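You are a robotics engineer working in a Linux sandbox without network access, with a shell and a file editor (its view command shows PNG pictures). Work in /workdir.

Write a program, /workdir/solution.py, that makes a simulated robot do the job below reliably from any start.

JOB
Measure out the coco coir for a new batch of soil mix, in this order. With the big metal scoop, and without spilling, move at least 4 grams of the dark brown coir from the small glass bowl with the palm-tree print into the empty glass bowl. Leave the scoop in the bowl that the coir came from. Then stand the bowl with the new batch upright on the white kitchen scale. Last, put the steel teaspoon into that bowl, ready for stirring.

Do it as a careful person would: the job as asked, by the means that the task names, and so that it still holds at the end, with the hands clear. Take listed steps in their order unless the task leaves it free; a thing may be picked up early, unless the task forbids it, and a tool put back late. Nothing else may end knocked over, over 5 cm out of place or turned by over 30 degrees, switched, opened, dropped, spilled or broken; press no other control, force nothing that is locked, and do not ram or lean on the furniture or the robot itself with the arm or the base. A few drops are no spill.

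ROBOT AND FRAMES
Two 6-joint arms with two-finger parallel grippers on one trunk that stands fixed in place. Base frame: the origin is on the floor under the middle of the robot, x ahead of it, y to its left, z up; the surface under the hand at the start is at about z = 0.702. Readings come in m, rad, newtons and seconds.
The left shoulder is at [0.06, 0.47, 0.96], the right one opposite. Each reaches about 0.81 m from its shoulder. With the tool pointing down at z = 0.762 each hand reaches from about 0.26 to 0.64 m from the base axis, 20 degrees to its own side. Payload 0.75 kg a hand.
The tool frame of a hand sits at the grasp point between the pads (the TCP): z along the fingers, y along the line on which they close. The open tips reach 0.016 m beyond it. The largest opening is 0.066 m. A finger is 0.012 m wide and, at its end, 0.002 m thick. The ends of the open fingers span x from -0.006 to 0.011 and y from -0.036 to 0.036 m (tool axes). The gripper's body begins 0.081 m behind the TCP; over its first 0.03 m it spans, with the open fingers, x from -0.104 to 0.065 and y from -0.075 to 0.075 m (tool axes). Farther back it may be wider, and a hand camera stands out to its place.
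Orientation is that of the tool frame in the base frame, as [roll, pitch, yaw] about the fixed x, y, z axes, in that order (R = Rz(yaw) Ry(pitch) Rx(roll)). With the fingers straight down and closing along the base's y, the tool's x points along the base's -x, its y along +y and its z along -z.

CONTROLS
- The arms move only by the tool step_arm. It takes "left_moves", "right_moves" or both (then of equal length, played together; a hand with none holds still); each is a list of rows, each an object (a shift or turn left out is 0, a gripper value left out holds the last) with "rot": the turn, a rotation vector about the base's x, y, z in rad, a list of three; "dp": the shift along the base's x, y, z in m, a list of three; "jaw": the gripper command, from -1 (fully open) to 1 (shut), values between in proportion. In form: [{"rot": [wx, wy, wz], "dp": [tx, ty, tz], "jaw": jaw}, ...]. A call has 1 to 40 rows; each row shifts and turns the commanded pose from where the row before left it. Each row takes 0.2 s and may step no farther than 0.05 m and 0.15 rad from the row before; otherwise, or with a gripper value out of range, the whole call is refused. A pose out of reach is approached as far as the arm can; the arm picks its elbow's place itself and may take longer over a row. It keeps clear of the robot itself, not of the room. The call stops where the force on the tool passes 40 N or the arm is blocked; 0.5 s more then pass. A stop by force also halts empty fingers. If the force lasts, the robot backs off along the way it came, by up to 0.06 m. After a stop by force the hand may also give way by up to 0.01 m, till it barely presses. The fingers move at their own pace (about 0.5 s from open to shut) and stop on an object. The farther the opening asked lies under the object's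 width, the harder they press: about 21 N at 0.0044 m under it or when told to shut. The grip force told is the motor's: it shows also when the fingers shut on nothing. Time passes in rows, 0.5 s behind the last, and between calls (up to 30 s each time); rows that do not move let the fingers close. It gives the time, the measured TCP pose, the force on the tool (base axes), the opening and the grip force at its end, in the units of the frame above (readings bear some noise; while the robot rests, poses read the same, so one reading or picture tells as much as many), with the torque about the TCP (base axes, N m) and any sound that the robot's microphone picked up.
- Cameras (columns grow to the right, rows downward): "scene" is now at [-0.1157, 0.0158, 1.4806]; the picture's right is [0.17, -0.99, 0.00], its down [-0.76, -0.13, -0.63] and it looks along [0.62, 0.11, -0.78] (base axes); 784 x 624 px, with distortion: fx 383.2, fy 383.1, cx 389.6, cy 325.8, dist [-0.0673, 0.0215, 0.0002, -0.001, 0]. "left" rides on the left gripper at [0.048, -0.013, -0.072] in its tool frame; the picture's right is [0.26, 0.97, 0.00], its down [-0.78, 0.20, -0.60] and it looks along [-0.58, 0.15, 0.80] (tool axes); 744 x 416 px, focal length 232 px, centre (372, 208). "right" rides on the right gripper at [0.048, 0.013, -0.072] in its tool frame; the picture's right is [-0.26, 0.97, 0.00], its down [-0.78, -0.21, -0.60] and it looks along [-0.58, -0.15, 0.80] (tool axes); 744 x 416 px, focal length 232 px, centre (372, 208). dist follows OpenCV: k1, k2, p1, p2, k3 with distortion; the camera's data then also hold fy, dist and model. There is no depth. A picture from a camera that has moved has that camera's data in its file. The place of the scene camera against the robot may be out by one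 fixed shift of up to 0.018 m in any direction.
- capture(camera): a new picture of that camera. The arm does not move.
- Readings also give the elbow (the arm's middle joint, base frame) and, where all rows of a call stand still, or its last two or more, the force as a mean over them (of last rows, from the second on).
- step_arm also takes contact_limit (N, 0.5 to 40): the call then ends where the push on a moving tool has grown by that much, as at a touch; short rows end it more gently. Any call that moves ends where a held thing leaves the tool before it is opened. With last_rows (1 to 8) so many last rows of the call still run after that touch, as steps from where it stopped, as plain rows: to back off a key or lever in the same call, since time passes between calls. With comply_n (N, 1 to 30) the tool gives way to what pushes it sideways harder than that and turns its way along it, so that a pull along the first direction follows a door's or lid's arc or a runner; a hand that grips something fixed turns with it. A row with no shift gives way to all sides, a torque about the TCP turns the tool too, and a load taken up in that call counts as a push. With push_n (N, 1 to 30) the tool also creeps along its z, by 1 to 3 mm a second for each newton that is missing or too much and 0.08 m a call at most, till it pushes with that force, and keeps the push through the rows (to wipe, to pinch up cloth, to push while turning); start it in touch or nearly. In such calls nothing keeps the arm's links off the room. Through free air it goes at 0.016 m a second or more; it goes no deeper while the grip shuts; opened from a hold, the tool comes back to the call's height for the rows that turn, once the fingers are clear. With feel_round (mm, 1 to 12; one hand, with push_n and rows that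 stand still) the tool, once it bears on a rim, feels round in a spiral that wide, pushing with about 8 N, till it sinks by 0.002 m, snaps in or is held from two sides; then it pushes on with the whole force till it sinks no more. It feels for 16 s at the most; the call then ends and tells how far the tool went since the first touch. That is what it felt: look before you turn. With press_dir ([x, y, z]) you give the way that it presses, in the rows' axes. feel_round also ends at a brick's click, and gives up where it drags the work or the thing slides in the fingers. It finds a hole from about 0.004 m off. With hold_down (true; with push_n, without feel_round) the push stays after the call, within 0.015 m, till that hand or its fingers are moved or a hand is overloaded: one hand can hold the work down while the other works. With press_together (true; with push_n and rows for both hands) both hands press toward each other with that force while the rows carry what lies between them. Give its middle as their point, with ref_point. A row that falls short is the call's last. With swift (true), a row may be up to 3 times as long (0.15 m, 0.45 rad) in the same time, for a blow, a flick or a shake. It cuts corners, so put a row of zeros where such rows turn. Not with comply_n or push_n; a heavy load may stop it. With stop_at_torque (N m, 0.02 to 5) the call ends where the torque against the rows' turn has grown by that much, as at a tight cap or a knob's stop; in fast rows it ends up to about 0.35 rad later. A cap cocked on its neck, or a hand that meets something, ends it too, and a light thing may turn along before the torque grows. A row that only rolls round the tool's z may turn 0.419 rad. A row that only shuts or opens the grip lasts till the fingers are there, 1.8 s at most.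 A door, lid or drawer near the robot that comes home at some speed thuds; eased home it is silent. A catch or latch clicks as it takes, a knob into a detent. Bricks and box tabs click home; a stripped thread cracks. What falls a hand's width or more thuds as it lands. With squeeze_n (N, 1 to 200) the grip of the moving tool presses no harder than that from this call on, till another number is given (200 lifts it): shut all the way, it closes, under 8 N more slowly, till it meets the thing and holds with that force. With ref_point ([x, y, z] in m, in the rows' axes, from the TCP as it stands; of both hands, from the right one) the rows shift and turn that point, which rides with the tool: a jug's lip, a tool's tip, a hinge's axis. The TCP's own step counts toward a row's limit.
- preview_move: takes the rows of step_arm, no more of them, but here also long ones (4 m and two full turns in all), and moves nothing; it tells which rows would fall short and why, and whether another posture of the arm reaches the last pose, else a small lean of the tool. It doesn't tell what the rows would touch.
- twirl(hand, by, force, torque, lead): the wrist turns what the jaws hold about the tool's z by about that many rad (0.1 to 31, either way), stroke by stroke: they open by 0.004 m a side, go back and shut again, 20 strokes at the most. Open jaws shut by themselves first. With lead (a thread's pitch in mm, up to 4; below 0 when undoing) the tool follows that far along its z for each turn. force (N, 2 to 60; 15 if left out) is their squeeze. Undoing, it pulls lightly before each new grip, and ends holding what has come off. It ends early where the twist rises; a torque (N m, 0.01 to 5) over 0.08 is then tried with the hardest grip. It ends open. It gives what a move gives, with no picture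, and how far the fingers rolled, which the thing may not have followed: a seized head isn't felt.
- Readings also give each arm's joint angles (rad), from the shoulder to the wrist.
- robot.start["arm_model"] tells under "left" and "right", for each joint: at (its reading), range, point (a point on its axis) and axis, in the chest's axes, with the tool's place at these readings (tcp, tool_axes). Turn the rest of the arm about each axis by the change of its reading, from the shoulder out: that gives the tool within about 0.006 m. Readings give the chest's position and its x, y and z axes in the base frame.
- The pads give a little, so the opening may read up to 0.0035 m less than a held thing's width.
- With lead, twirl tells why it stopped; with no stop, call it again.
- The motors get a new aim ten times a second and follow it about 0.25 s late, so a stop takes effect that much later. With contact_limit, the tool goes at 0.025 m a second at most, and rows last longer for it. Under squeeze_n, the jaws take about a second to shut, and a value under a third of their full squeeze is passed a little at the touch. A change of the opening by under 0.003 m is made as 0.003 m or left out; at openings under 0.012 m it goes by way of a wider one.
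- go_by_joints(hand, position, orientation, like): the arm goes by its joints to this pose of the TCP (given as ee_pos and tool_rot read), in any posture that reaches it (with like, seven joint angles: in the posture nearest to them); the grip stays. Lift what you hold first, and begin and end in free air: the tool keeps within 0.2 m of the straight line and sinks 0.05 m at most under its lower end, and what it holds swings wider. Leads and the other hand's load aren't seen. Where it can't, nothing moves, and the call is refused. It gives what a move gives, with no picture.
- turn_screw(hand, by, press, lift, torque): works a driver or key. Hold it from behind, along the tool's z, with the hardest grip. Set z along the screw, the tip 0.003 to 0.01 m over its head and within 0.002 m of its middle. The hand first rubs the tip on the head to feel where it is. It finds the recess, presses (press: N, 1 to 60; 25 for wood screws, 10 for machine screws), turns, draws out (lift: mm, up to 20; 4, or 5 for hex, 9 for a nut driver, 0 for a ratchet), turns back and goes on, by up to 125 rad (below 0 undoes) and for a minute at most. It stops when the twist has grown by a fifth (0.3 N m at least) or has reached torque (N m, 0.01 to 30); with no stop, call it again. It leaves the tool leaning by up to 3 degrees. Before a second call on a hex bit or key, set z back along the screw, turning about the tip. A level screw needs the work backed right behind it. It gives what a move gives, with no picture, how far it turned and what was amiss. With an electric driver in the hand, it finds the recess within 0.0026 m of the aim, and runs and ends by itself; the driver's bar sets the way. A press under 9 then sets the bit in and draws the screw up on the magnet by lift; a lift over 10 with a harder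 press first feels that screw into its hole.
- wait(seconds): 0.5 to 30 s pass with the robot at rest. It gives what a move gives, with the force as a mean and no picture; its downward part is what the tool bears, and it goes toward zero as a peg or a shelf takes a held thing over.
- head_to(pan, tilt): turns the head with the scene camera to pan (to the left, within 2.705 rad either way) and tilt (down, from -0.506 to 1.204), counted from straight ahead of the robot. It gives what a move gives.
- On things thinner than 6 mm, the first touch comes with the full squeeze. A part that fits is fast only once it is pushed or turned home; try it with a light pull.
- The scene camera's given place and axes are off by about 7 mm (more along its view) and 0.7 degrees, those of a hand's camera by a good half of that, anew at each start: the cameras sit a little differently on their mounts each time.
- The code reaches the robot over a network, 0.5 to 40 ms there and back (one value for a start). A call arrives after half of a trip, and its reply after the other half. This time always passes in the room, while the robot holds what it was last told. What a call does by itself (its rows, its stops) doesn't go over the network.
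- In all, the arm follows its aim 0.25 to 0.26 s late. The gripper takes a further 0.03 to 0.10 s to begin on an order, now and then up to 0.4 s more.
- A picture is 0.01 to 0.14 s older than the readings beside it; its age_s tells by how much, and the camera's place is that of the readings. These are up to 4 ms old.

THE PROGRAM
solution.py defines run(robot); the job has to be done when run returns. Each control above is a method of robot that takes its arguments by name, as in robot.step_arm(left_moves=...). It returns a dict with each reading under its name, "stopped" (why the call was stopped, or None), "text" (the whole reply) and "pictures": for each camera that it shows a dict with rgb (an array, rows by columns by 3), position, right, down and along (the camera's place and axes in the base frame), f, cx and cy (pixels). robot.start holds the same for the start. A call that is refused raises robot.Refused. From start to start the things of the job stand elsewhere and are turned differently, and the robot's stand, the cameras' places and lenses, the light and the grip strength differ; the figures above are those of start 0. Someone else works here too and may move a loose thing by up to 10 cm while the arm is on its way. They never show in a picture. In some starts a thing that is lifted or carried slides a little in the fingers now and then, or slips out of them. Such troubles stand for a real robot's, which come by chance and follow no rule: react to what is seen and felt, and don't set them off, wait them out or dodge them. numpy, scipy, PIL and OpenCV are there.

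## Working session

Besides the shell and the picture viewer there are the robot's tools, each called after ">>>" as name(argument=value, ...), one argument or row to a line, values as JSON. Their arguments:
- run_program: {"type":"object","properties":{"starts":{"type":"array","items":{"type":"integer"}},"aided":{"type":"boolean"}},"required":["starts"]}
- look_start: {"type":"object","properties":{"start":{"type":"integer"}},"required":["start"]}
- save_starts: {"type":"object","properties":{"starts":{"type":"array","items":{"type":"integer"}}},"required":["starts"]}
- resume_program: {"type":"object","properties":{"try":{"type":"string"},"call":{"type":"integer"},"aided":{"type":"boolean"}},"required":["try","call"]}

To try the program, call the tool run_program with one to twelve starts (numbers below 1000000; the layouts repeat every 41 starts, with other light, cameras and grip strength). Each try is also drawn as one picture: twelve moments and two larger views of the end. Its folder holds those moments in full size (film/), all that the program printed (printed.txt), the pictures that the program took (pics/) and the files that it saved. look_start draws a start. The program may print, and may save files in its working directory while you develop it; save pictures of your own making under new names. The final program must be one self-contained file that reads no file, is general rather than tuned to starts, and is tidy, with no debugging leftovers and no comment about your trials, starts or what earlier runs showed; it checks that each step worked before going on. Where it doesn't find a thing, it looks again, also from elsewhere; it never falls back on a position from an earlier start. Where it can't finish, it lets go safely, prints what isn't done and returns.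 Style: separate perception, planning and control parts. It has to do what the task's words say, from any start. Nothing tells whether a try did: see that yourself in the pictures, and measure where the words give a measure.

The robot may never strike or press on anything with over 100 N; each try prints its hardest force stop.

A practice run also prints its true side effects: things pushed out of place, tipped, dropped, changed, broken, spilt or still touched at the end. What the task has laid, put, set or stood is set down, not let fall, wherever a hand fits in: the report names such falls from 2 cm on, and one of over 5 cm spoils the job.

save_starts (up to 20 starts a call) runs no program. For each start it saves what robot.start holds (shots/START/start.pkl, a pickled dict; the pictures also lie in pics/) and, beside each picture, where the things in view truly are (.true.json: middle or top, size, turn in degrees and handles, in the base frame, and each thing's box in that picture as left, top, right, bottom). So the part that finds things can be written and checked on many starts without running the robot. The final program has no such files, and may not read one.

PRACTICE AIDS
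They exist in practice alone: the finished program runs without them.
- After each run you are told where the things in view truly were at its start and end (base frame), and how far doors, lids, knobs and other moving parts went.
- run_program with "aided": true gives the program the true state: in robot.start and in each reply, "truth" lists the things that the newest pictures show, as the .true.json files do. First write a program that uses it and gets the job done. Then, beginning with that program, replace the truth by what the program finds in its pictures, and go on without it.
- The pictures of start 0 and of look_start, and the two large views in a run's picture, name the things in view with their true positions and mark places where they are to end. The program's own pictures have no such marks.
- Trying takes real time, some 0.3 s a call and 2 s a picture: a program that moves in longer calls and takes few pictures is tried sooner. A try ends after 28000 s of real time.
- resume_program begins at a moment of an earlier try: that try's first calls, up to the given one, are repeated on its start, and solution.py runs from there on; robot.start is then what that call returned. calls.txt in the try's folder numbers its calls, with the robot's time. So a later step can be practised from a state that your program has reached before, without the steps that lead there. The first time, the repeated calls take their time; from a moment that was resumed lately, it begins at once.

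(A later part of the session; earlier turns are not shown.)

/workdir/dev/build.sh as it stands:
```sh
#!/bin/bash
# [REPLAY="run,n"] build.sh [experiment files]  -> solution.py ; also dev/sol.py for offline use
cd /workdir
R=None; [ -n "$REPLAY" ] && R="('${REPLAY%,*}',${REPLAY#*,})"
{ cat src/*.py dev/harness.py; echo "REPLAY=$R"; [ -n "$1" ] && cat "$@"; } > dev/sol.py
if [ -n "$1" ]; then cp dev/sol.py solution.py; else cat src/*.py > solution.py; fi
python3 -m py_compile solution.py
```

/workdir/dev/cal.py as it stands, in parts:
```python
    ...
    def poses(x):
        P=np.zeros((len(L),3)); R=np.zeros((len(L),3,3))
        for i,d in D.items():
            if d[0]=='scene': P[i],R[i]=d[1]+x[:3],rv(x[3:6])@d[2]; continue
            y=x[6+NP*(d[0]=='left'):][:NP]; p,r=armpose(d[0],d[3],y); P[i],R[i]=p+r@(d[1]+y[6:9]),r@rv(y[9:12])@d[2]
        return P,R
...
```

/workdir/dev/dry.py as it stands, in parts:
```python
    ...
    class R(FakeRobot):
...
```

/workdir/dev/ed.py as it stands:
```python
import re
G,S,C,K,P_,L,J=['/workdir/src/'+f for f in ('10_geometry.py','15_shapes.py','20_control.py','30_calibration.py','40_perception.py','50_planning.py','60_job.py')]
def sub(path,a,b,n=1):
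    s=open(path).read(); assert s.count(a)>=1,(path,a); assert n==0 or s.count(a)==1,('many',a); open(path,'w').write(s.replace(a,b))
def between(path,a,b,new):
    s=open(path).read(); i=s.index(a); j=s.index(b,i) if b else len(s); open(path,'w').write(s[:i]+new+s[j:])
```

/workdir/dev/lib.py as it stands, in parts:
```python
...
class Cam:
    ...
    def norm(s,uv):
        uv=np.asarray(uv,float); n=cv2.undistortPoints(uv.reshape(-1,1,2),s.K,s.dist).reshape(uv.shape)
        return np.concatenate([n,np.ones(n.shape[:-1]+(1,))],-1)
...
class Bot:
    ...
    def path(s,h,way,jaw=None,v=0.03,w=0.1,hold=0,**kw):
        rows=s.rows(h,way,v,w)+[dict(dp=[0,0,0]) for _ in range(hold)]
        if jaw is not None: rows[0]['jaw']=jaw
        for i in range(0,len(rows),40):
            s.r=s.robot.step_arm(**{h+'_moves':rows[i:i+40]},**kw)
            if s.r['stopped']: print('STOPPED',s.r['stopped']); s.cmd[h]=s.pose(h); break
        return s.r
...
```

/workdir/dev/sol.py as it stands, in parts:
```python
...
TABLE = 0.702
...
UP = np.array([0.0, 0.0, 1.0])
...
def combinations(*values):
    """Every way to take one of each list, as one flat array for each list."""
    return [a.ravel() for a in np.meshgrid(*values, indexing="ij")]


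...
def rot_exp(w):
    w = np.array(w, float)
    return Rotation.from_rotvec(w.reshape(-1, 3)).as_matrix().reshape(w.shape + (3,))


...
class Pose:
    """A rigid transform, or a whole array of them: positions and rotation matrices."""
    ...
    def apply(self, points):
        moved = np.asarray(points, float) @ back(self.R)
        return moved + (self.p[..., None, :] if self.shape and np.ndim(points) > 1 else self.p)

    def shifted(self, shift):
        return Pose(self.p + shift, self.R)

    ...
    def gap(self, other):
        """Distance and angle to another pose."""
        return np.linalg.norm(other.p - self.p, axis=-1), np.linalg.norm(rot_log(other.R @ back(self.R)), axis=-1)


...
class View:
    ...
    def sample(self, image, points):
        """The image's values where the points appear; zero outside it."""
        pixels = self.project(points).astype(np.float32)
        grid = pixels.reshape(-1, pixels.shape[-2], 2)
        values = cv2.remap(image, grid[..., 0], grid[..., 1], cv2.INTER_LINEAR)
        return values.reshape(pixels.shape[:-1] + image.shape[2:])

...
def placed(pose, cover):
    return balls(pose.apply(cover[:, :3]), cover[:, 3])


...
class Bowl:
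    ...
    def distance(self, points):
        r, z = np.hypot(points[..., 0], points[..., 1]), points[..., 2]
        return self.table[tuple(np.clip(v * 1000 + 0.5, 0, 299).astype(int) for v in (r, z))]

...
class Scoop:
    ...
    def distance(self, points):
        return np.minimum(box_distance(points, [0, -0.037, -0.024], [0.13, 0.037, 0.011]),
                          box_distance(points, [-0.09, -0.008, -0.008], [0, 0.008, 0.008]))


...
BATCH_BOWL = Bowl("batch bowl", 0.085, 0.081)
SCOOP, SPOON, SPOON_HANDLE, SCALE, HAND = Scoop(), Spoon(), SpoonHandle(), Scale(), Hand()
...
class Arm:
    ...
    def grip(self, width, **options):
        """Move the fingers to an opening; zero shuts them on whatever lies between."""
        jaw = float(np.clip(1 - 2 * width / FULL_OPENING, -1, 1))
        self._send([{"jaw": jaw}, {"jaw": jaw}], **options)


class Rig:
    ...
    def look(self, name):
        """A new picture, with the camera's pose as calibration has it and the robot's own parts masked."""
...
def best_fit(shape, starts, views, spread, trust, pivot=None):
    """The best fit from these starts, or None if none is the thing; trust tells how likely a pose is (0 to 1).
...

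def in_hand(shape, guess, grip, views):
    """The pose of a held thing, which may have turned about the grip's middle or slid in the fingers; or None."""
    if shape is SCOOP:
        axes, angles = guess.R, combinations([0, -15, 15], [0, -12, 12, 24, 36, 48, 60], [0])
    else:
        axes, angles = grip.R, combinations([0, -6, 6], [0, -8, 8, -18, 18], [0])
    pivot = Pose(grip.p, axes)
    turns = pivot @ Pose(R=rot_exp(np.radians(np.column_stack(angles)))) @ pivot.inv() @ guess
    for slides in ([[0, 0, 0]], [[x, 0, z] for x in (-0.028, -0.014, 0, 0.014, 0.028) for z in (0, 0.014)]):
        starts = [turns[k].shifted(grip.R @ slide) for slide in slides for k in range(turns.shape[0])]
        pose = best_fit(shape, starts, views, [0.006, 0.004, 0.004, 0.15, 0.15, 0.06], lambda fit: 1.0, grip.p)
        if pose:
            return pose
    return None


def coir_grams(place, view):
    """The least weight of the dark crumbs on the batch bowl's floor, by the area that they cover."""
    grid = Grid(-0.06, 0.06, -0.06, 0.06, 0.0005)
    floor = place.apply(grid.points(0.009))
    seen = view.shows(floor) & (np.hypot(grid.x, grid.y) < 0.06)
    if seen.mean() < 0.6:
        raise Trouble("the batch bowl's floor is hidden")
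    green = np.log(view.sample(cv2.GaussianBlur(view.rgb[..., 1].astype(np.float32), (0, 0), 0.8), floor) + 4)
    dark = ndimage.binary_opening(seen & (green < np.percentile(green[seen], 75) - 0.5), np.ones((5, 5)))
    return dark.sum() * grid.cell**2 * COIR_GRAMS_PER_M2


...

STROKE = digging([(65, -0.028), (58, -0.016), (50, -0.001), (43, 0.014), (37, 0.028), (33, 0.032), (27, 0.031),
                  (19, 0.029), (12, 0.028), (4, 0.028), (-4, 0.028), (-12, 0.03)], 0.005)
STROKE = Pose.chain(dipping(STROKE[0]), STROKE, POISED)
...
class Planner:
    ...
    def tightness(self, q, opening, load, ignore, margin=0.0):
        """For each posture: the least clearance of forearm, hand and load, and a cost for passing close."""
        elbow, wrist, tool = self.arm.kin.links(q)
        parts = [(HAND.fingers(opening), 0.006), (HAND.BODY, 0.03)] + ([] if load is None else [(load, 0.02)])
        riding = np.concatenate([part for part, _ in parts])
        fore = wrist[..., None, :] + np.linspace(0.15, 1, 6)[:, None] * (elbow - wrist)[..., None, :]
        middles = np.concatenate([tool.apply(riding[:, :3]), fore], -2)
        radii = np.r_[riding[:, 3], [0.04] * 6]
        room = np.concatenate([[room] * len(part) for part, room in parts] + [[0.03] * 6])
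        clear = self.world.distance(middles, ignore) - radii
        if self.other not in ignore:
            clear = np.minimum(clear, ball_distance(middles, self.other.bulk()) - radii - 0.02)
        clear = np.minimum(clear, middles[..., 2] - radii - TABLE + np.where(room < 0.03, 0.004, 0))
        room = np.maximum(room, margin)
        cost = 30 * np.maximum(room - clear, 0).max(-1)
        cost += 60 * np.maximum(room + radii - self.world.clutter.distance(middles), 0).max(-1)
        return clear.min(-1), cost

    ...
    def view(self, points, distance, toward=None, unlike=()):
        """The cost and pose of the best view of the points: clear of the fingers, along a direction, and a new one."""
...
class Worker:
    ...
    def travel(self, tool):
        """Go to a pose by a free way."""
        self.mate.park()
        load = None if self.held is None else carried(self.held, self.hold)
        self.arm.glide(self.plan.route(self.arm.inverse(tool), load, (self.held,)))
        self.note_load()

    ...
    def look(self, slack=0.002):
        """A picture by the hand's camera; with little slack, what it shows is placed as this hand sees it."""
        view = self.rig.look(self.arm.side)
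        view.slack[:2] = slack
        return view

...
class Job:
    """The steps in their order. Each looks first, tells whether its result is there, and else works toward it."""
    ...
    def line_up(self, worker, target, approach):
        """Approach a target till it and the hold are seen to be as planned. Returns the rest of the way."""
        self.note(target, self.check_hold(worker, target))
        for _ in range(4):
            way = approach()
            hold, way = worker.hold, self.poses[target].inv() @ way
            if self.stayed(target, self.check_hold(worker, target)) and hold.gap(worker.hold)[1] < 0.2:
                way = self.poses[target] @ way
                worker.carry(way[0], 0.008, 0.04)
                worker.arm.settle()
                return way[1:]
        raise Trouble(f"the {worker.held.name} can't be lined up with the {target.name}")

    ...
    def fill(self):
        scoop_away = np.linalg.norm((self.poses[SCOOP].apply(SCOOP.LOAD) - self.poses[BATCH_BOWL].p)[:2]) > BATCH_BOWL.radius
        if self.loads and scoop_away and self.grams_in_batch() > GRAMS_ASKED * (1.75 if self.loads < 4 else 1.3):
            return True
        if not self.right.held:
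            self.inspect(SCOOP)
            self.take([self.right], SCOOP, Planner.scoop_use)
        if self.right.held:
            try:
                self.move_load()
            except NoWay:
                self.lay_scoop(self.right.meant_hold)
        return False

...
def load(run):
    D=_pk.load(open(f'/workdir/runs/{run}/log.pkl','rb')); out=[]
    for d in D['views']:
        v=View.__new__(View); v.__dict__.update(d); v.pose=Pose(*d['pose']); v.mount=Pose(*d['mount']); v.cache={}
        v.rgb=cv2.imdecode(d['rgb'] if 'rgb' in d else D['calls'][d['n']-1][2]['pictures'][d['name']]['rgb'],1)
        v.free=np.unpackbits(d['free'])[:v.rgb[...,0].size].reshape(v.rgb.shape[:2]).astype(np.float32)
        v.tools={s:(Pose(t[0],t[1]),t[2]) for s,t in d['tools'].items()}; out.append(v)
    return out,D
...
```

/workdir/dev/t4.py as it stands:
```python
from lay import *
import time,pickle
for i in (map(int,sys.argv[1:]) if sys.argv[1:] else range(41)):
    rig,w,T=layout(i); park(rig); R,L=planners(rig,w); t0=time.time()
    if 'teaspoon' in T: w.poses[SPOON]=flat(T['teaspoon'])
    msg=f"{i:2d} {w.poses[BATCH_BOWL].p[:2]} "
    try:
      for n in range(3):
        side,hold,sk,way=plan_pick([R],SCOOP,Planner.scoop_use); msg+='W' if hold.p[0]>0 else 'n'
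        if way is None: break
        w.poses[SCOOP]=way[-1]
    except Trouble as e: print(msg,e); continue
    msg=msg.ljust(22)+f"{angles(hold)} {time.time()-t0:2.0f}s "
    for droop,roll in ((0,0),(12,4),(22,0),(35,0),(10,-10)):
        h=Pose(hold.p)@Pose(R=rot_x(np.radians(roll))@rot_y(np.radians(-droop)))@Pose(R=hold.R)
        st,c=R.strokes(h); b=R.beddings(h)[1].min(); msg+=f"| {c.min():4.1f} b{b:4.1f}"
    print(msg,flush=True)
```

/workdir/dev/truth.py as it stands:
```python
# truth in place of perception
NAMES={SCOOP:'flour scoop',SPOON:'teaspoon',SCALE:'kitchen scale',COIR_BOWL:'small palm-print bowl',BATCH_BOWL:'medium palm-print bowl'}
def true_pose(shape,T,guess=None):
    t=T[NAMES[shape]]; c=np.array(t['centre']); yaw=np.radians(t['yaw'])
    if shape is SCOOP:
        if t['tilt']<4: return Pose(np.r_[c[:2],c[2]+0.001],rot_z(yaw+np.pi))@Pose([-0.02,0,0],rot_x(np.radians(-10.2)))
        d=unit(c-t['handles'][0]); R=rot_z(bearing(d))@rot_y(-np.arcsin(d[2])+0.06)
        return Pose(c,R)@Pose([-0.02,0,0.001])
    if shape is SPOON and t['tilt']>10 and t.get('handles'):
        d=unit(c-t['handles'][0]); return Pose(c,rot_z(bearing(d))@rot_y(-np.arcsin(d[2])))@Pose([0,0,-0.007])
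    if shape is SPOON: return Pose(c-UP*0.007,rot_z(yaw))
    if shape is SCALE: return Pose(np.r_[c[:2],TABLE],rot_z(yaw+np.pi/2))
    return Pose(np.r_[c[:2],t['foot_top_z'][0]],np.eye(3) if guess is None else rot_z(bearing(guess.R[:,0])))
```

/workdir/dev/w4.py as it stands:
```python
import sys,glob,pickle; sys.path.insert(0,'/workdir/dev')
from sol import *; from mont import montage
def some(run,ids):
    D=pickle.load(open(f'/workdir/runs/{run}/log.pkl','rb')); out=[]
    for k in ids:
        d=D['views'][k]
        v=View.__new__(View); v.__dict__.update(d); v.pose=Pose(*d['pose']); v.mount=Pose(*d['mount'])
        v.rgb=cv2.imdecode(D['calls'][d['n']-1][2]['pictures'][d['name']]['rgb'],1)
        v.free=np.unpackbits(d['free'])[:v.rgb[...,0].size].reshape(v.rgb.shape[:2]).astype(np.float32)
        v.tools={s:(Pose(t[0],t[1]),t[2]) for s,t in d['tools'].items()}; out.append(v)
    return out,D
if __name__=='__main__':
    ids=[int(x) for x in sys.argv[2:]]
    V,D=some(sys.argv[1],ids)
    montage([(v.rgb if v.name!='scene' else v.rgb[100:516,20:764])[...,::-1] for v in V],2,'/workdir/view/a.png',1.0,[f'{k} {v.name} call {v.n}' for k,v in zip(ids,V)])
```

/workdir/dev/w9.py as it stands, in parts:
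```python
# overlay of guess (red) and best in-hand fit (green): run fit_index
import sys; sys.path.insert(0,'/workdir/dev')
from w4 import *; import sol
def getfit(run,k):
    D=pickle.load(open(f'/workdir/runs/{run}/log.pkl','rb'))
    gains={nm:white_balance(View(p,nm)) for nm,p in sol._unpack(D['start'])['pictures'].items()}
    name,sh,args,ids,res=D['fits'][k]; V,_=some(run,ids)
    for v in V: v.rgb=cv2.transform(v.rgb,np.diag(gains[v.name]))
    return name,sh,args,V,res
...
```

```bash
cd /workdir && sed -n '/add_spoon/,$p' runs/029_start11/out.txt | cut -c1-170 | head -40; sed -n '/add_spoon/,$p' runs/029_start30/out.txt | cut -c1-170 | head -24
```

```text
[441 v138 t990] add_spoon
[441 v138 t990] inspect teaspoon
   #63 locate teaspoon v138-140 [483  48 702] ypr[-90   0   0] ev 0.55/270 other 0.24/264 moved [1 0 0] 2deg 0.3s
   #64 locate batch bowl v138-140 [341 136 720] ypr[-1  0  0] ev 0.44/149 other 0.11/76 moved [0 0 0] 0deg 0.2s
[448 v141 t1006] take teaspoon
[448 v141 t1006] grasp teaspoon
   #65 locate teaspoon v141-142 [483  48 702] ypr[-90   0   0] ev 0.52/180 other 0.29/131 moved [0 0 0] 0deg 0.2s
STOPPED 456 stopped in row 4 (left hand): the force on the tool changed by as much as was asked; the commanded pose now lies on the row's line, as far along as the tool g
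   TROUBLE 456 the left arm stopped: stopped in row 4 (left hand): the force on the tool changed by as much as was asked; the commanded pose now lies on the row's line, a
[458 v143 t1028] add_spoon
[458 v143 t1028] inspect teaspoon
   #66 locate teaspoon v143-145 [482  47 702] ypr[-89   0   0] ev 0.58/185 other 0.22/184 moved [-1  0  0] 1deg 0.3s
   #67 locate batch bowl v143-145 [340 136 720] ypr[-1  0  0] ev 0.49/172 other 0.13/169 moved [-1  0  0] 0deg 0.2s
[466 v146 t1036] take teaspoon
[466 v146 t1036] grasp teaspoon
   #68 locate teaspoon v146-147 [483  48 702] ypr[-90   0   0] ev 0.53/170 other 0.28/151 moved [1 1 0] 1deg 0.2s
   MOVED 475 teaspoon [0.48, 0.05, 0.709] -90.0 -> [0.48, 0.05, 0.713] -108.0 tilt 92
   -> left open 0.0021 planned [-11   0  19] ypr[180  15 180] err [-0.506  0.482  2.474]
[476 v148 t1057] check_hold batch bowl
   held teaspoon open 0.0021 F [ 14. -12.  -2.] hold [-12   0  22] ypr[-180   15  180] ([0.48, 0.05, 0.836], 92)
   #69 locate batch bowl v148-151 [341 136 720] ypr[-1  0  0] ev 0.43/278 other 0.10/165 moved [ 1 -1  0] 0deg 0.3s
[487 v152 t1082] check_hold batch bowl
   held teaspoon open 0.0021 F [ 6. -5. -3.] hold [-12   0  22] ypr[-180   15  180] ([0.316, 0.165, 0.871], 98)
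   #70 locate batch bowl v152-155 [340 135 720] ypr[-1  0  0] ev 0.43/271 other 0.08/270 moved [0 0 0] 0deg 0.3s
[500 v156 t1107] release
   MOVED 501 teaspoon [0.319, 0.16, 0.777] -34.0 -> [0.328, 0.152, 0.762] -41.0 tilt 94
   MOVED 502 teaspoon [0.328, 0.152, 0.762] -41.0 -> [0.33, 0.149, 0.76] -41.0 tilt 94
[502 v156 t1110] add_spoon
[502 v156 t1110] inspect teaspoon
   #71 locate teaspoon v156-158 [335 129 786] ypr[-16  32  26] ev 0.31/162 other 0.35/162 moved [ 21 -32  17] 26deg 0.3s
   #72 locate batch bowl v156-158 [340 136 720] ypr[-1  0  0] ev 0.53/248 other 0.08/205 moved [0 0 0] 0deg 0.2s
peak MB 442 cpu 108
[383 v119 t738] add_spoon
[383 v119 t738] inspect teaspoon
   #54 locate teaspoon v119-121 [637 201 702] ypr[-28  -1   1] ev 0.50/180 other 0.21/132 moved [1 1 0] 0deg 0.3s
   #55 locate batch bowl v119-121 [389 336 720] ypr[0 0 0] ev 0.40/110 other 0.20/96 moved [0 0 0] 0deg 0.2s
[390 v122 t753] take teaspoon
[390 v122 t753] grasp teaspoon
   #56 locate teaspoon v122-123 [635 201 702] ypr[-28  -1   1] ev 0.52/140 other 0.29/132 moved [-2  1  0] 1deg 0.2s
   MOVED 399 teaspoon [0.636, 0.205, 0.709] -29.0 -> [0.638, 0.207, 0.709] -30.0 tilt 4
   -> left open 0.0055 planned [-13   0  20] ypr[180  27 180] err [1.156 1.388 3.721]
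   TROUBLE 400 the teaspoon isn't in the fingers
   MOVED 401 teaspoon [0.611, 0.221, 0.772] -25.0 -> [0.577, 0.247, 0.709] -28.0 tilt 0
[401 v124 t772] add_spoon
[401 v124 t772] inspect teaspoon
   #57 locate teaspoon v124-126 [576 243 702] ypr[-30   0   0] ev 0.41/270 other 0.16/270 moved [ -58   43 -114] 1deg 0.2s
   #58 locate batch bowl v124-126 [388 335 720] ypr[0 0 0] ev 0.38/185 other 0.12/161 moved [0 0 0] 0deg 0.2s
[409 v127 t784] take teaspoon
[409 v127 t784] grasp teaspoon
   #59 locate teaspoon v127-128 [576 243 702] ypr[-28   0   0] ev 0.48/152 other 0.14/174 moved [ 0 -1  0] 2deg 0.2s
   MOVED 418 teaspoon [0.577, 0.247, 0.709] -28.0 -> [0.578, 0.247, 0.71] -39.0 tilt 19
   -> left open 0.0053 planned [-11   0  19] ypr[180  15 180] err [2.273 0.524 1.332]
[419 v129 t802] check_hold batch bowl
   held teaspoon open 0.0053 F [ 7. -3. -5.] hold [-9  1 21] ypr[-180   15  180] ([0.58, 0.246, 0.83], 20)
   #60 locate batch bowl v129-132 [389 335 720] ypr[0 0 0] ev 0.39/253 other 0.10/272 moved [ 1 -1  0] 0deg 0.2s
[430 v133 t823] check_hold batch bowl
```

```bash
cd /workdir && export OMP_NUM_THREADS=1 OPENBLAS_NUM_THREADS=1 && python3 - <<'EOF'
import sys,pickle; sys.path.insert(0,'dev')
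from sol import *
D=pickle.load(open('runs/029_start5/log.pkl','rb'))
for k in (133,135,143,144,145,146,147,148,149,151):
    n,kw,r=D['calls'][k-1]
    if 'right_ee_pos' not in r: continue
    T=Pose(r['right_ee_pos'],Rotation.from_euler('xyz',r['right_tool_rot']).as_matrix()); B=placed(T,HAND.BODY)
    j=np.argmin(B[:,2]-B[:,3])
    print(k,n,list(kw)[:1],np.round(r['right_joint angles'],2),r['right_contact_force'],r['right_ft_torque'],T.p,'lowest',np.round(B[j],3),'tool x',T.R[:,0].round(2))
print(D['calls'][148][2]['text'][:600])
EOF
python3 dev/w4.py 029_start5 39 40 42 43
```

```text
133 step_arm ['right_moves'] [0.58 0.82 0.   2.28 2.5  1.49 0.06] [-4.4, -5.2, 6.8] [0.27, -0.06, 0.1] [ 0.355 -0.134  0.811] lowest [ 0.326 -0.228  0.724  0.018] tool x [0.06 0.03 1.  ]
135 wait ['seconds'] [0.58 0.82 0.   2.28 2.5  1.49 0.06] [-2.1, -1.5, 5.6] [0.02, 0.04, 0.05] [ 0.356 -0.133  0.81 ] lowest [ 0.327 -0.227  0.723  0.018] tool x [0.05 0.03 1.  ]
144 step_arm ['right_moves'] [0.58 0.84 0.   2.26 2.5  1.54 0.07] [-10.9, -16.2, 32.8] [-5.22, 2.06, -0.09] [ 0.358 -0.133  0.815] lowest [ 0.33  -0.224  0.723  0.018] tool x [ 0.04 -0.01  1.  ]
145 wait ['seconds'] [0.58 0.84 0.   2.26 2.5  1.54 0.07] [-9.2, -17.1, 32.5] [-5.23, 2.08, -0.13] [ 0.359 -0.133  0.815] lowest [ 0.33  -0.223  0.723  0.018] tool x [ 0.05 -0.01  1.  ]
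146 step_arm ['right_moves'] [0.88 0.55 0.   1.4  0.15 0.94 1.44] [-11.1, -14.3, -2.3] [0.29, -0.24, -0.02] [ 0.385 -0.043  0.88 ] lowest [ 0.359 -0.125  0.959  0.022] tool x [-0.81  0.58  0.1 ]
147 step_arm ['right_moves'] [ 1.08  0.78  0.    0.98 -0.23  1.33  1.44] [-10.7, -22.0, -2.9] [0.38, -0.02, 0.06] [0.361 0.004 0.883] lowest [0.299 0.022 0.958 0.026] tool x [-0.92  0.3  -0.23]
148 wait ['seconds'] [ 1.09  0.78  0.    0.98 -0.24  1.33  1.44] [-8.6, -19.5, -1.4] [0.39, -0.08, 0.06] [0.361 0.004 0.883] lowest [0.299 0.022 0.958 0.026] tool x [-0.92  0.3  -0.23]
149 step_arm ['right_moves'] [0.56 0.83 0.   2.26 2.48 1.5  0.04] [0.6, 2.4, -2.9] [-0.08, 0.09, -0.18] [ 0.361 -0.135  0.813] lowest [ 0.336 -0.229  0.724  0.018] tool x [0.02 0.02 1.  ]
151 wait ['seconds'] [0.56 0.83 0.   2.26 2.47 1.5  0.04] [1.5, 1.3, -1.7] [0.2, -0.06, -0.01] [ 0.361 -0.135  0.812] lowest [ 0.335 -0.229  0.724  0.018] tool x [0.02 0.03 1.  ]
clock: 308.8
left_ee_pos: [0.3319, 0.5081, 1.0669]
left_tool_rot: [-3.133, 0.106, -3.028]
left_contact_force: [0.9, -0.7, 0.6]
left_ft_torque: [0.06, 0.33, 0.0]
left_opening: 0.066
left_gripper_force: 0.1
left_joint angles: [-0.148, -0.349, 0.0, 1.909, 0.012, 1.475, -0.037]
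left_elbow: [0.014, 0.4628, 1.2619]
right_ee_pos: [0.3606, -0.135, 0.8127]
right_tool_rot: [-2.773, -1.538, 0.861]
right_contact_force: [0.6, 2.4, -2.9]
right_ft_torque: [-0.08, 0.09, -0.18]
right_opening: 0.0106
right_gripper_force: 20.9
right_joint angles: [0.562, 0.831, 0.0, 2.264, 2.475, 1.504, 0.04]
right_elbow: [0.280
```

View /workdir/view/a.png

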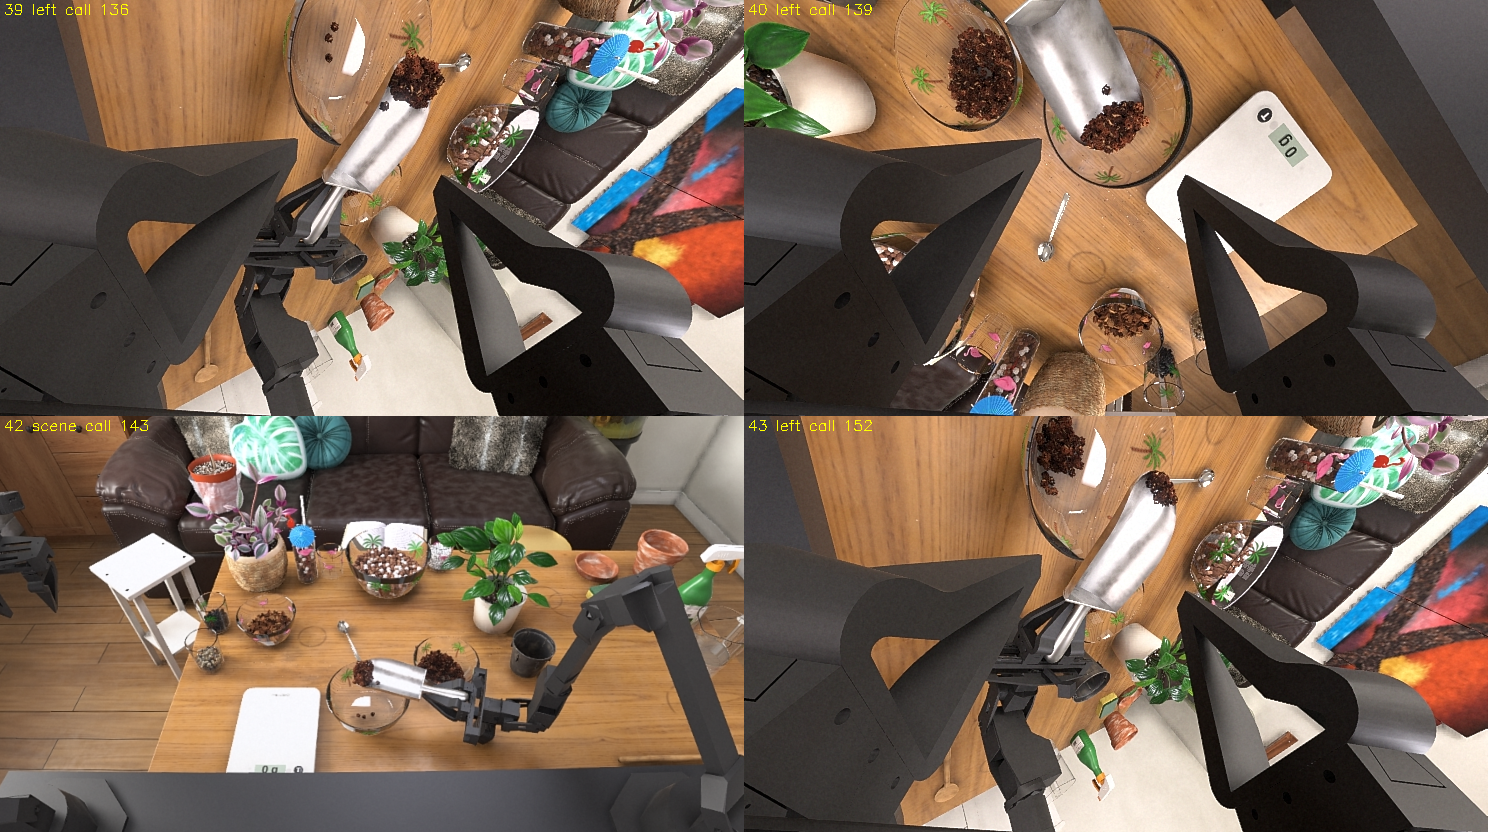

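```bash
cd /workdir && cat > /tmp/e3.py <<'EOF'
import sys; sys.path.insert(0,'/workdir/dev')
from ed import *
between(P_,"def in_hand(","def coir_grams",'''def in_hand(shape, guess, grip, views):
    """The pose of a held thing, which may have turned between the pads, rolled or slid in them; or None."""
    if shape is SCOOP:
        droop, roll = np.radians(combinations([0, -12, 12, 24, 36, 48, 60], [0, -15, 15]))
        droop, spine = droop * np.sign(grip.R[:, 1] @ guess.R[:, 1]), guess.R[:, 0]
    else:
        (droop, roll), spine = np.radians(combinations([0, -8, 8, -18, 18], [0, -6, 6])), grip.R[:, 0]
    turn = rot_exp(np.outer(droop, grip.R[:, 1])) @ rot_exp(np.outer(roll, spine))
    turns = Pose(grip.p, turn) @ guess.shifted(-grip.p)
    for slides in ([[0, 0, 0]], [[x, 0, z] for x in (-0.02, 0, 0.02) for z in (-0.012, 0.012)]):
        starts = [turns[k].shifted(grip.R @ slide) for slide in slides for k in range(turns.shape[0])]
        pose = best_fit(shape, starts, views, [0.006, 0.004, 0.004, 0.15, 0.15, 0.1], lambda fit: 1.0, grip.p)
        if pose:
            return pose
    return None


''')
sub(L,"""        clear = self.world.distance(middles, ignore) - radii
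""","""        firm = np.where(room < 0.03, 0.0, 0.005)
        clear = self.world.distance(middles, ignore) - radii - firm
""")
sub(L,"middles[..., 2] - radii - TABLE + np.where(room < 0.03, 0.004, 0))","middles[..., 2] - radii - TABLE + 0.004 - 4 * firm)")
sub(L,"        room = np.maximum(room, margin)\n","        room = np.maximum(room, margin) - firm\n")
sub(L,"""(33, 0.032), (27, 0.031),
                  (19, 0.029), (12, 0.028), (4, 0.028), (-4, 0.028), (-12, 0.03)]""","""(32, 0.035), (26, 0.038),
                  (19, 0.038), (12, 0.038), (4, 0.037), (-4, 0.035), (-12, 0.033)]""")
sub(J,"hold.gap(worker.hold)[1] < 0.2:","hold.gap(worker.hold)[1] < 0.12:")
sub(J,"GRAMS_ASKED * (1.75 if self.loads < 4 else 1.3)","GRAMS_ASKED * 1.4")
EOF
python3 /tmp/e3.py; export OMP_NUM_THREADS=1 OPENBLAS_NUM_THREADS=1; dev/build.sh dev/truth.py; cat > dev/w11.py <<'EOF'
# re-run in_hand on logged fits; print differences
import sys; sys.path.insert(0,'/workdir/dev')
from w9 import *; import sol,time
for run in sys.argv[1:]:
    D=pickle.load(open(f'/workdir/runs/{run}/log.pkl','rb')); s=run+' '; nn=0
    for k,(name,sh,args,ids,res) in enumerate(D['fits']):
        if name!='in_hand' or nn>1: continue
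        nn+=res is None
        _,_,_,V,_=getfit(run,k); shape=SCOOP if sh=='scoop' else BATCH_BOWL
        for v in V: v.free=np.unpackbits(v.free0)[:v.free.size].reshape(v.free.shape).astype(np.float32)
        r=in_hand(shape,Pose(*args[0]),Pose(*args[1]),V)
        s+=' '+('None' if r is None else 'new' if res is None else f'{np.degrees(r.gap(Pose(*res))[1]):.0f}')
    print(s,flush=True)
EOF
(python3 dev/w11.py 029_start40 029_start5 029_start21 & python3 dev/w11.py 029_start11 022_start5 029_start15; wait); (cd dev; (python3 t4.py 0 8 15 22 24 30 33 > /tmp/a.txt & python3 t4.py 3 10 11 18 23 29 40 > /tmp/b.txt; wait); sort -n /tmp/a.txt /tmp/b.txt)
```

```text
 0 [0.37 0.1 ] Wn     lean  30 roll -15 flip 0  7s |  1.3 b 0.3|  inf b 0.7|  inf b 0.9|  3.2 b 0.9|  2.9 b 1.0
 3 [0.42 0.05] n      lean  10 roll  15 flip 0  4s |  1.1 b 1.1|  1.6 b 0.9|  2.0 b 0.8|  inf b 0.4|  1.7 b 1.2
 8 [0.32 0.  ] n      lean  40 roll   0 flip 0  6s |  1.0 b 0.2|  1.1 b 0.3|  1.6 b 0.6|  inf b 1.2|  1.6 b 1.1
10 [ 0.32 -0.05] n    lean  30 roll  15 flip 1  7s |  0.8 b 0.2|  0.9 b 0.3|  1.0 b 0.3|  2.6 b 0.8|  0.8 b 0.2
11 [ 0.37 -0.05] nn   lean  20 roll   0 flip 0 14s |  0.7 b 0.1|  0.7 b 0.2|  0.8 b 0.2|  1.3 b 0.3|  1.0 b 0.2
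15 [0.42 0.15] n      lean  10 roll  30 flip 0  1s |  2.0 b 1.3|  2.5 b 1.1|  2.9 b 1.1|  inf b 1.3|  inf b 1.8
18 [0.37 0.1 ] n      lean  10 roll  15 flip 0  4s |  1.8 b 0.9|  2.8 b 1.1|  3.5 b 1.0|  1.8 b 0.7|  2.1 b 1.1
22 [0.42 0.15] nn     lean  10 roll  30 flip 0  3s |  2.0 b 1.3|  2.5 b 1.1|  2.9 b 1.1|  inf b 1.3|  inf b 1.8
23 [0.37 0.1 ] n      lean  20 roll -15 flip 0  3s |  1.7 b 0.4|  1.2 b 0.2|  inf b 0.7|  inf b 0.9|  inf b 0.7
24 [0.321 0.056] Wn   lean  30 roll   0 flip 0 10s |  1.3 b 0.2|  0.8 b 0.2|  1.1 b 0.2|  1.2 b 0.5|  1.4 b 0.4
29 [0.42 0.  ] Wn     lean  20 roll   0 flip 1 10s |  0.9 b 0.5|  1.2 b 0.2|  0.7 b 0.2|  0.9 b 0.2|  0.9 b 0.2
30 [0.42 0.15] Wn     lean  10 roll  15 flip 0  4s |  1.4 b 1.5|  2.1 b 0.8|  2.8 b 0.9|  inf b 0.9|  inf b inf
33 [0.37 0.05] Wn     lean  40 roll   0 flip 1 10s |  0.9 b 0.2|  0.9 b 0.2|  1.8 b 0.8|  inf b 0.9|  1.4 b 0.9
40 [0.32 0.  ] Wn     lean  30 roll   0 flip 0 13s |  1.1 b 0.2|  0.8 b 0.2|  1.3 b 0.4|  1.8 b 0.6|  1.7 b 0.5Traceback (most recent call last):
  File "/workdir/dev/w11.py", line 10, in <module>
    for v in V: v.free=np.unpackbits(v.free0)[:v.free.size].reshape(v.free.shape).astype(np.float32)
                                     ^^^^^^^
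AttributeError: 'View' object has no attribute 'free0'. Did you mean: 'free'?
Traceback (most recent call last):
  File "/workdir/dev/w11.py", line 10, in <module>
    for v in V: v.free=np.unpackbits(v.free0)[:v.free.size].reshape(v.free.shape).astype(np.float32)
                                     ^^^^^^^
AttributeError: 'View' object has no attribute 'free0'. Did you mean: 'free'?
```

```bash
cd /workdir && export OMP_NUM_THREADS=1 OPENBLAS_NUM_THREADS=1; sed -i '/free0/d' dev/w11.py; (python3 dev/w11.py 029_start40 029_start5 029_start21 & python3 dev/w11.py 029_start11 022_start5 029_start15; wait)
cat >> dev/trace.py <<'EOF'
def _read_scale(job):
    w=job.left; S=job.poses[SCALE]; pts=S.apply([[-0.1,-0.03,0.018],[-0.07,0.05,0.018],[-0.1,0.05,0.018],[-0.07,-0.03,0.018]])
    try:
        w.travel(w.plan.view(pts,0.2,toward=S.R[:,0]*0.9-UP)[1]); v=w.look()
    except Trouble: return
    a,b=np.meshgrid(np.arange(0.1,-0.12,-0.0007),np.arange(0.09,-0.09,-0.0007),indexing='ij')
    cv2.imwrite('display.png',v.sample(v.rgb,S.apply(np.stack([a,b,0*a+0.018],-1)))[...,::-1])
_weigh=Job.weigh
def _weigh2(job):
    r=_weigh(job)
    if r is True: _read_scale(job)
    return r
Job.weigh=_weigh2
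EOF
cat > dev/x6.py <<'EOF'
# layout 4 weighs the empty bowl
_fill0=Job.fill; _leave0=Job.leave_scoop
def _empty(job): return np.linalg.norm(job.poses[BATCH_BOWL].p[:2]-[0.381,0.055])<0.008
Job.fill=lambda job:True if _empty(job) else _fill0(job)
Job.leave_scoop=lambda job:True if _empty(job) else _leave0(job)
EOF
dev/build.sh dev/truth.py dev/trace.py dev/x6.py; (cd dev; timeout 300 python3 dry.py 3 2>&1 | tail -2)
```

```text
029_start40  0 0 0 0 0 0 0 9 1 new new
029_start11  2 0 0 0 0 0 0 0 0 0 1 0 0 0 0 0 0 0 0 0 0 0 3
022_start5  0 new None
029_start5  0 0 1 0 0 0 0 0 0 1 11 0 0 0 0 0 0 0 0 0 0 0 0 1 2
029_start21  0 0 0 0 0 0 0 0 0 0 0 0 2 2
029_start15  0 0 0 0 1 0 0 0 0 1 0 0 0 1 0 0 0 0 0 0 0 0 1 3
peak MB 436 cpu 49
ok
```

>>> run_program(
  starts=[4,54,58,60,61,64,65,66],
  aided=true,
)

```text
start 4: the program ran to its end; ended at 373 s after 200 calls; force stops 0; side effects: none; picture: runs/030_start4/film.png
truly, at the start (base frame, m): flour scoop middle [0.263, -0.176, 0.723], turned 87.0 degrees; small palm-print bowl middle [0.46, -0.152, 0.738], turned 120.0 degrees; medium palm-print bowl middle [0.381, 0.055, 0.742], turned -2.0 degrees; kitchen scale pan top [0.388, 0.24, 0.72], turned -90.0 degrees; teaspoon middle [0.588, 0.11, 0.709], turned -135.0 degrees; kitchen scale middle [0.37, 0.24, 0.711], turned -90.0 degrees; kitchen scale tare button middle [0.284, 0.185, 0.721], slid to -0.0 (shut 0.0, open 0.002); small nursery pot middle [0.545, -0.32, 0.744], turned -90.0 degrees; plain glass tumbler middle [0.565, 0.425, 0.745], turned -20.0 degrees; small flamingo bowl middle [0.66, 0.295, 0.738], turned -35.0 degrees
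truly, at the end (base frame, m): flour scoop middle [0.263, -0.176, 0.723], turned 87.0 degrees; small palm-print bowl middle [0.46, -0.152, 0.738], turned 120.0 degrees; medium palm-print bowl middle [0.388, 0.239, 0.76], turned 1.0 degrees; kitchen scale pan top [0.388, 0.24, 0.72], turned -90.0 degrees; teaspoon middle [0.374, 0.237, 0.76], turned -10.0 degrees; wooden spoon middle [0.3, -0.6, 0.71], turned -90.0 degrees; plain glass tumbler middle [0.565, 0.425, 0.745], turned -20.0 degrees; measuring jug middle [0.55, -0.75, 0.774], turned -70.0 degrees; small nursery pot middle [0.545, -0.32, 0.744], turned -90.0 degrees
truly, parts that move: kitchen scale tare button slides from 0 (shut) to 2 (open) mm: -0 at the start, -0 to -0 on the way, -0 at the end
T: 125 the teaspoon isn't in the fingers
T: 144 the left arm stopped: stopped in row 3 (left hand): the force on the t

start 54: the program ran to its end; ended at 1018 s after 493 calls; force stops 0; side effects: none; picture: runs/030_start54/film.png
truly, at the start (base frame, m): flour scoop middle [0.31, -0.22, 0.723], turned 90.0 degrees; small palm-print bowl middle [0.437, -0.21, 0.738], turned 86.0 degrees; medium palm-print bowl middle [0.37, 0.0, 0.742], turned -90.0 degrees; kitchen scale pan top [0.338, 0.19, 0.72], turned -90.0 degrees; teaspoon middle [0.542, 0.059, 0.709], turned -26.0 degrees; kitchen scale middle [0.32, 0.19, 0.711], turned -90.0 degrees; kitchen scale tare button middle [0.234, 0.135, 0.721], slid to -0.0 (shut 0.0, open 0.002); small nursery pot middle [0.495, -0.37, 0.744], turned -90.0 degrees; potted climbing plant middle [0.69, -0.32, 0.815], turned -90.0 degrees; small flamingo bowl middle [0.61, 0.245, 0.738], turned -35.0 degrees; plain glass tumbler middle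 [0.515, 0.375, 0.745], turned -20.0 degrees
truly, at the end (base frame, m): flour scoop middle [0.405, -0.169, 0.789], turned 133.0 degrees; small palm-print bowl middle [0.437, -0.21, 0.738], turned 86.0 degrees; medium palm-print bowl middle [0.336, 0.189, 0.76], turned -95.0 degrees; kitchen scale pan top [0.338, 0.19, 0.72], turned -90.0 degrees; teaspoon middle [0.332, 0.2, 0.76], turned -46.0 degrees; small nursery pot middle [0.495, -0.37, 0.744], turned -90.0 degrees; wooden spoon middle [0.25, -0.65, 0.71], turned -90.0 degrees; plain glass tumbler middle [0.515, 0.375, 0.745], turned -20.0 degrees; measuring jug middle [0.5, -0.8, 0.774], turned -70.0 degrees
truly, parts that move: kitchen scale tare button slides from 0 (shut) to 2 (open) mm: -0 at the start, -0 to -0 on the way, -0 at the end
g=3.3 g=3.4 g=5.3 g=7.4

start 58: the program ran to its end; ended at 738 s after 387 calls; force stops 0; side effects: none; picture: runs/030_start58/film.png
truly, at the start (base frame, m): flour scoop middle [0.295, -0.2, 0.723], turned 81.0 degrees; small palm-print bowl middle [0.478, -0.158, 0.738], turned 9.0 degrees; medium palm-print bowl middle [0.42, 0.05, 0.742], turned -90.0 degrees; kitchen scale pan top [0.388, 0.24, 0.72], turned -90.0 degrees; teaspoon middle [0.606, 0.16, 0.709], turned -176.0 degrees; kitchen scale tare button middle [0.284, 0.185, 0.721], slid to -0.0 (shut 0.0, open 0.002); kitchen scale middle [0.37, 0.24, 0.711], turned -90.0 degrees; small nursery pot middle [0.545, -0.32, 0.744], turned -90.0 degrees
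truly, at the end (base frame, m): flour scoop middle [0.428, -0.158, 0.789], turned -179.0 degrees; small palm-print bowl middle [0.478, -0.158, 0.738], turned 9.0 degrees; medium palm-print bowl middle [0.39, 0.239, 0.76], turned -94.0 degrees; kitchen scale pan top [0.388, 0.24, 0.72], turned -90.0 degrees; teaspoon middle [0.383, 0.227, 0.759], turned 64.0 degrees; wooden spoon middle [0.3, -0.6, 0.71], turned -90.0 degrees; plain glass tumbler middle [0.565, 0.425, 0.745], turned -20.0 degrees; measuring jug middle [0.55, -0.75, 0.774], turned -70.0 degrees; small nursery pot middle [0.545, -0.32, 0.744], turned -90.0 degrees
truly, parts that move: kitchen scale tare button slides from 0 (shut) to 2 (open) mm: -0 at the start, -0 to -0 on the way, -0 at the end
g=5.8 T: 240 the teaspoon can't be picked up where it lies
T: 247 the teaspoon can't be picked up where it lies
T: 256 the teaspoon can't be picked up where it lies
T: 263 the teaspoon can't be picked up where it lies
T: 270 the teaspoon can't be picked up where it lies
T: 311 the left arm stopped: stopped in row 8 (left hand): the held thing lef
T: 332 the left arm stopped: stopped in row 11 (left hand): the held thing le

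start 60: the program ran to its end; ended at 1018 s after 504 calls; force stops 0; side effects: none; picture: runs/030_start60/film.png
truly, at the start (base frame, m): flour scoop middle [0.237, -0.232, 0.723], turned 45.0 degrees; small palm-print bowl middle [0.46, -0.17, 0.738], turned -90.0 degrees; medium palm-print bowl middle [0.37, 0.0, 0.742], turned -90.0 degrees; kitchen scale pan top [0.338, 0.19, 0.72], turned -90.0 degrees; teaspoon middle [0.566, 0.044, 0.709], turned 120.0 degrees; kitchen scale tare button middle [0.234, 0.135, 0.721], slid to -0.0 (shut 0.0, open 0.002); kitchen scale middle [0.32, 0.19, 0.711], turned -90.0 degrees; small nursery pot middle [0.495, -0.37, 0.744], turned -90.0 degrees
truly, at the end (base frame, m): flour scoop middle [0.439, -0.209, 0.789], turned -118.0 degrees; small palm-print bowl middle [0.463, -0.165, 0.738], turned -89.0 degrees; medium palm-print bowl middle [0.338, 0.189, 0.76], turned -92.0 degrees; kitchen scale pan top [0.338, 0.19, 0.72], turned -90.0 degrees; teaspoon middle [0.324, 0.188, 0.759], turned -4.0 degrees; small nursery pot middle [0.495, -0.37, 0.744], turned -90.0 degrees; wooden spoon middle [0.25, -0.65, 0.71], turned -90.0 degrees; plain glass tumbler middle [0.515, 0.375, 0.745], turned -20.0 degrees; measuring jug middle [0.5, -0.8, 0.774], turned -70.0 degrees
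truly, parts that move: kitchen scale tare button slides from 0 (shut) to 2 (open) mm: -0 at the start, -0 to -0 on the way, -0 at the end
T: 93 the right arm finds no free way
g=5.2 g=7.9 T: 429 the left arm stopped: stopped in row 9 (left hand): the held thing lef
T: 448 the left arm stopped: stopped in row 3 (left hand): the force on the t

start 61: the program ran to its end; ended at 746 s after 375 calls; force stops 0; side effects: none; picture: runs/030_start61/film.png
truly, at the start (base frame, m): flour scoop middle [0.281, -0.253, 0.723], turned -136.0 degrees; small palm-print bowl middle [0.473, -0.173, 0.738], turned 177.0 degrees; medium palm-print bowl middle [0.42, 0.05, 0.742], turned -90.0 degrees; kitchen scale pan top [0.388, 0.24, 0.72], turned -90.0 degrees; teaspoon middle [0.53, 0.15, 0.709], turned -90.0 degrees; kitchen scale tare button middle [0.284, 0.185, 0.721], slid to -0.0 (shut 0.0, open 0.002); kitchen scale middle [0.37, 0.24, 0.711], turned -90.0 degrees; small nursery pot middle [0.545, -0.32, 0.744], turned -90.0 degrees; potted climbing plant middle [0.74, -0.27, 0.815], turned -90.0 degrees
truly, at the end (base frame, m): flour scoop middle [0.458, -0.218, 0.788], turned -105.0 degrees; small palm-print bowl middle [0.473, -0.173, 0.738], turned 177.0 degrees; medium palm-print bowl middle [0.389, 0.239, 0.76], turned -94.0 degrees; kitchen scale pan top [0.388, 0.24, 0.72], turned -90.0 degrees; teaspoon middle [0.376, 0.23, 0.76], turned 6.0 degrees; wooden spoon middle [0.3, -0.6, 0.71], turned -90.0 degrees; plain glass tumbler middle [0.565, 0.425, 0.745], turned -20.0 degrees; measuring jug middle [0.55, -0.75, 0.774], turned -70.0 degrees; small nursery pot middle [0.545, -0.32, 0.744], turned -90.0 degrees
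truly, parts that move: kitchen scale tare button slides from 0 (shut) to 2 (open) mm: -0 at the start, -0 to -0 on the way, -0 at the end
g=5.2 g=6.3

start 64: the program ran to its end; ended at 738 s after 370 calls; force stops 0; side effects: none; picture: runs/030_start64/film.png
truly, at the start (base frame, m): flour scoop middle [0.26, -0.18, 0.723], turned 67.0 degrees; small palm-print bowl middle [0.46, -0.07, 0.738], turned -90.0 degrees; medium palm-print bowl middle [0.37, 0.1, 0.742], turned -90.0 degrees; kitchen scale pan top [0.338, 0.29, 0.72], turned -90.0 degrees; teaspoon middle [0.543, 0.098, 0.709], turned -45.0 degrees; kitchen scale middle [0.32, 0.29, 0.711], turned -90.0 degrees; kitchen scale tare button middle [0.234, 0.235, 0.721], slid to -0.0 (shut 0.0, open 0.002); small nursery pot middle [0.495, -0.27, 0.744], turned -90.0 degrees; potted climbing plant middle [0.69, -0.22, 0.815], turned -90.0 degrees; small flamingo bowl middle [0.61, 0.345, 0.738], turned -35.0 degrees; plain glass tumbler middle [0.515, 0.475, 0.745], turned -20.0 degrees
truly, at the end (base frame, m): flour scoop middle [0.415, -0.093, 0.789], turned -149.0 degrees; small palm-print bowl middle [0.46, -0.07, 0.738], turned -90.0 degrees; medium palm-print bowl middle [0.337, 0.289, 0.76], turned -97.0 degrees; kitchen scale pan top [0.338, 0.29, 0.72], turned -90.0 degrees; teaspoon middle [0.327, 0.295, 0.759], turned -30.0 degrees; wooden spoon middle [0.25, -0.55, 0.71], turned -90.0 degrees; plain glass tumbler middle [0.515, 0.475, 0.745], turned -20.0 degrees; measuring jug middle [0.5, -0.7, 0.774], turned -70.0 degrees; kitchen scale middle [0.32, 0.29, 0.711], turned -90.0 degrees; small nursery pot middle [0.495, -0.27, 0.744], turned -90.0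 degrees; kitchen scale tare button middle [0.234, 0.235, 0.721], slid to -0.0 (shut 0.0, open 0.002)
truly, parts that move: kitchen scale tare button slides from 0 (shut) to 2 (open) mm: -0 at the start, -0 to -0 on the way, -0 at the end; plant mister bottle trigger turns from 0 (shut) to 20 (open) degrees: -0 at the start, -0 to -0 on the way, -0 at the end
T: 66 the scoop isn't where it was
g=5.4 g=6.7

start 65: the program ran to its end; ended at 778 s after 378 calls; force stops 0; side effects: none; picture: runs/030_start65/film.png
truly, at the start (base frame, m): flour scoop middle [0.26, -0.163, 0.723], turned 77.0 degrees; small palm-print bowl middle [0.46, -0.12, 0.738], turned -90.0 degrees; medium palm-print bowl middle [0.321, 0.056, 0.742], turned 91.0 degrees; kitchen scale pan top [0.338, 0.24, 0.72], turned -90.0 degrees; teaspoon middle [0.555, 0.108, 0.709], turned -69.0 degrees; kitchen scale tare button middle [0.234, 0.185, 0.721], slid to -0.0 (shut 0.0, open 0.002); kitchen scale middle [0.32, 0.24, 0.711], turned -90.0 degrees; small nursery pot middle [0.495, -0.32, 0.744], turned -90.0 degrees; potted climbing plant middle [0.69, -0.27, 0.815], turned -90.0 degrees; small flamingo bowl middle [0.61, 0.295, 0.738], turned -35.0 degrees
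truly, at the end (base frame, m): flour scoop middle [0.414, -0.142, 0.789], turned -149.0 degrees; small palm-print bowl middle [0.46, -0.12, 0.738], turned -90.0 degrees; medium palm-print bowl middle [0.336, 0.24, 0.76], turned 80.0 degrees; kitchen scale pan top [0.338, 0.24, 0.72], turned -90.0 degrees; teaspoon middle [0.319, 0.244, 0.759], turned 20.0 degrees; wooden spoon middle [0.25, -0.6, 0.71], turned -90.0 degrees; plain glass tumbler middle [0.515, 0.425, 0.745], turned -20.0 degrees; measuring jug middle [0.5, -0.75, 0.774], turned -70.0 degrees; small nursery pot middle [0.495, -0.32, 0.744], turned -90.0 degrees; kitchen scale middle [0.32, 0.24, 0.711], turned -90.0 degrees
truly, parts that move: kitchen scale tare button slides from 0 (shut) to 2 (open) mm: -0 at the start, -0 to -0 on the way, -0 at the end
g=5.0 g=7.6 T: 321 the left arm stopped: stopped in row 5 (left hand): the held thing lef

start 66: the program ran to its end; ended at 802 s after 401 calls; force stops 0; side effects: none; picture: runs/030_start66/film.png
truly, at the start (base frame, m): flour scoop middle [0.305, -0.331, 0.723], turned -79.0 degrees; small palm-print bowl middle [0.46, -0.17, 0.738], turned -90.0 degrees; medium palm-print bowl middle [0.37, 0.0, 0.742], turned -90.0 degrees; kitchen scale pan top [0.338, 0.19, 0.72], turned -90.0 degrees; teaspoon middle [0.537, -0.013, 0.709], turned 134.0 degrees; kitchen scale tare button middle [0.234, 0.135, 0.721], slid to -0.0 (shut 0.0, open 0.002); kitchen scale middle [0.32, 0.19, 0.711], turned -90.0 degrees; small nursery pot middle [0.495, -0.37, 0.744], turned -90.0 degrees; small flamingo bowl middle [0.61, 0.245, 0.738], turned -35.0 degrees; plain glass tumbler middle [0.515, 0.375, 0.745], turned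 -20.0 degrees; potted climbing plant middle [0.69, -0.32, 0.815], turned -90.0 degrees
truly, at the end (base frame, m): flour scoop middle [0.435, -0.214, 0.789], turned -118.0 degrees; small palm-print bowl middle [0.46, -0.17, 0.738], turned -90.0 degrees; medium palm-print bowl middle [0.335, 0.186, 0.76], turned -90.0 degrees; kitchen scale pan top [0.338, 0.19, 0.72], turned -90.0 degrees; teaspoon middle [0.327, 0.197, 0.759], turned -43.0 degrees; small nursery pot middle [0.495, -0.37, 0.744], turned -90.0 degrees; plain glass tumbler middle [0.515, 0.375, 0.745], turned -20.0 degrees; wooden spoon middle [0.25, -0.65, 0.71], turned -90.0 degrees
truly, parts that move: kitchen scale tare button slides from 0 (shut) to 2 (open) mm: -0 at the start, -0 to -0 on the way, -0 at the end
g=3.8 g=5.7 T: 320 the teaspoon isn't in the fingers
```

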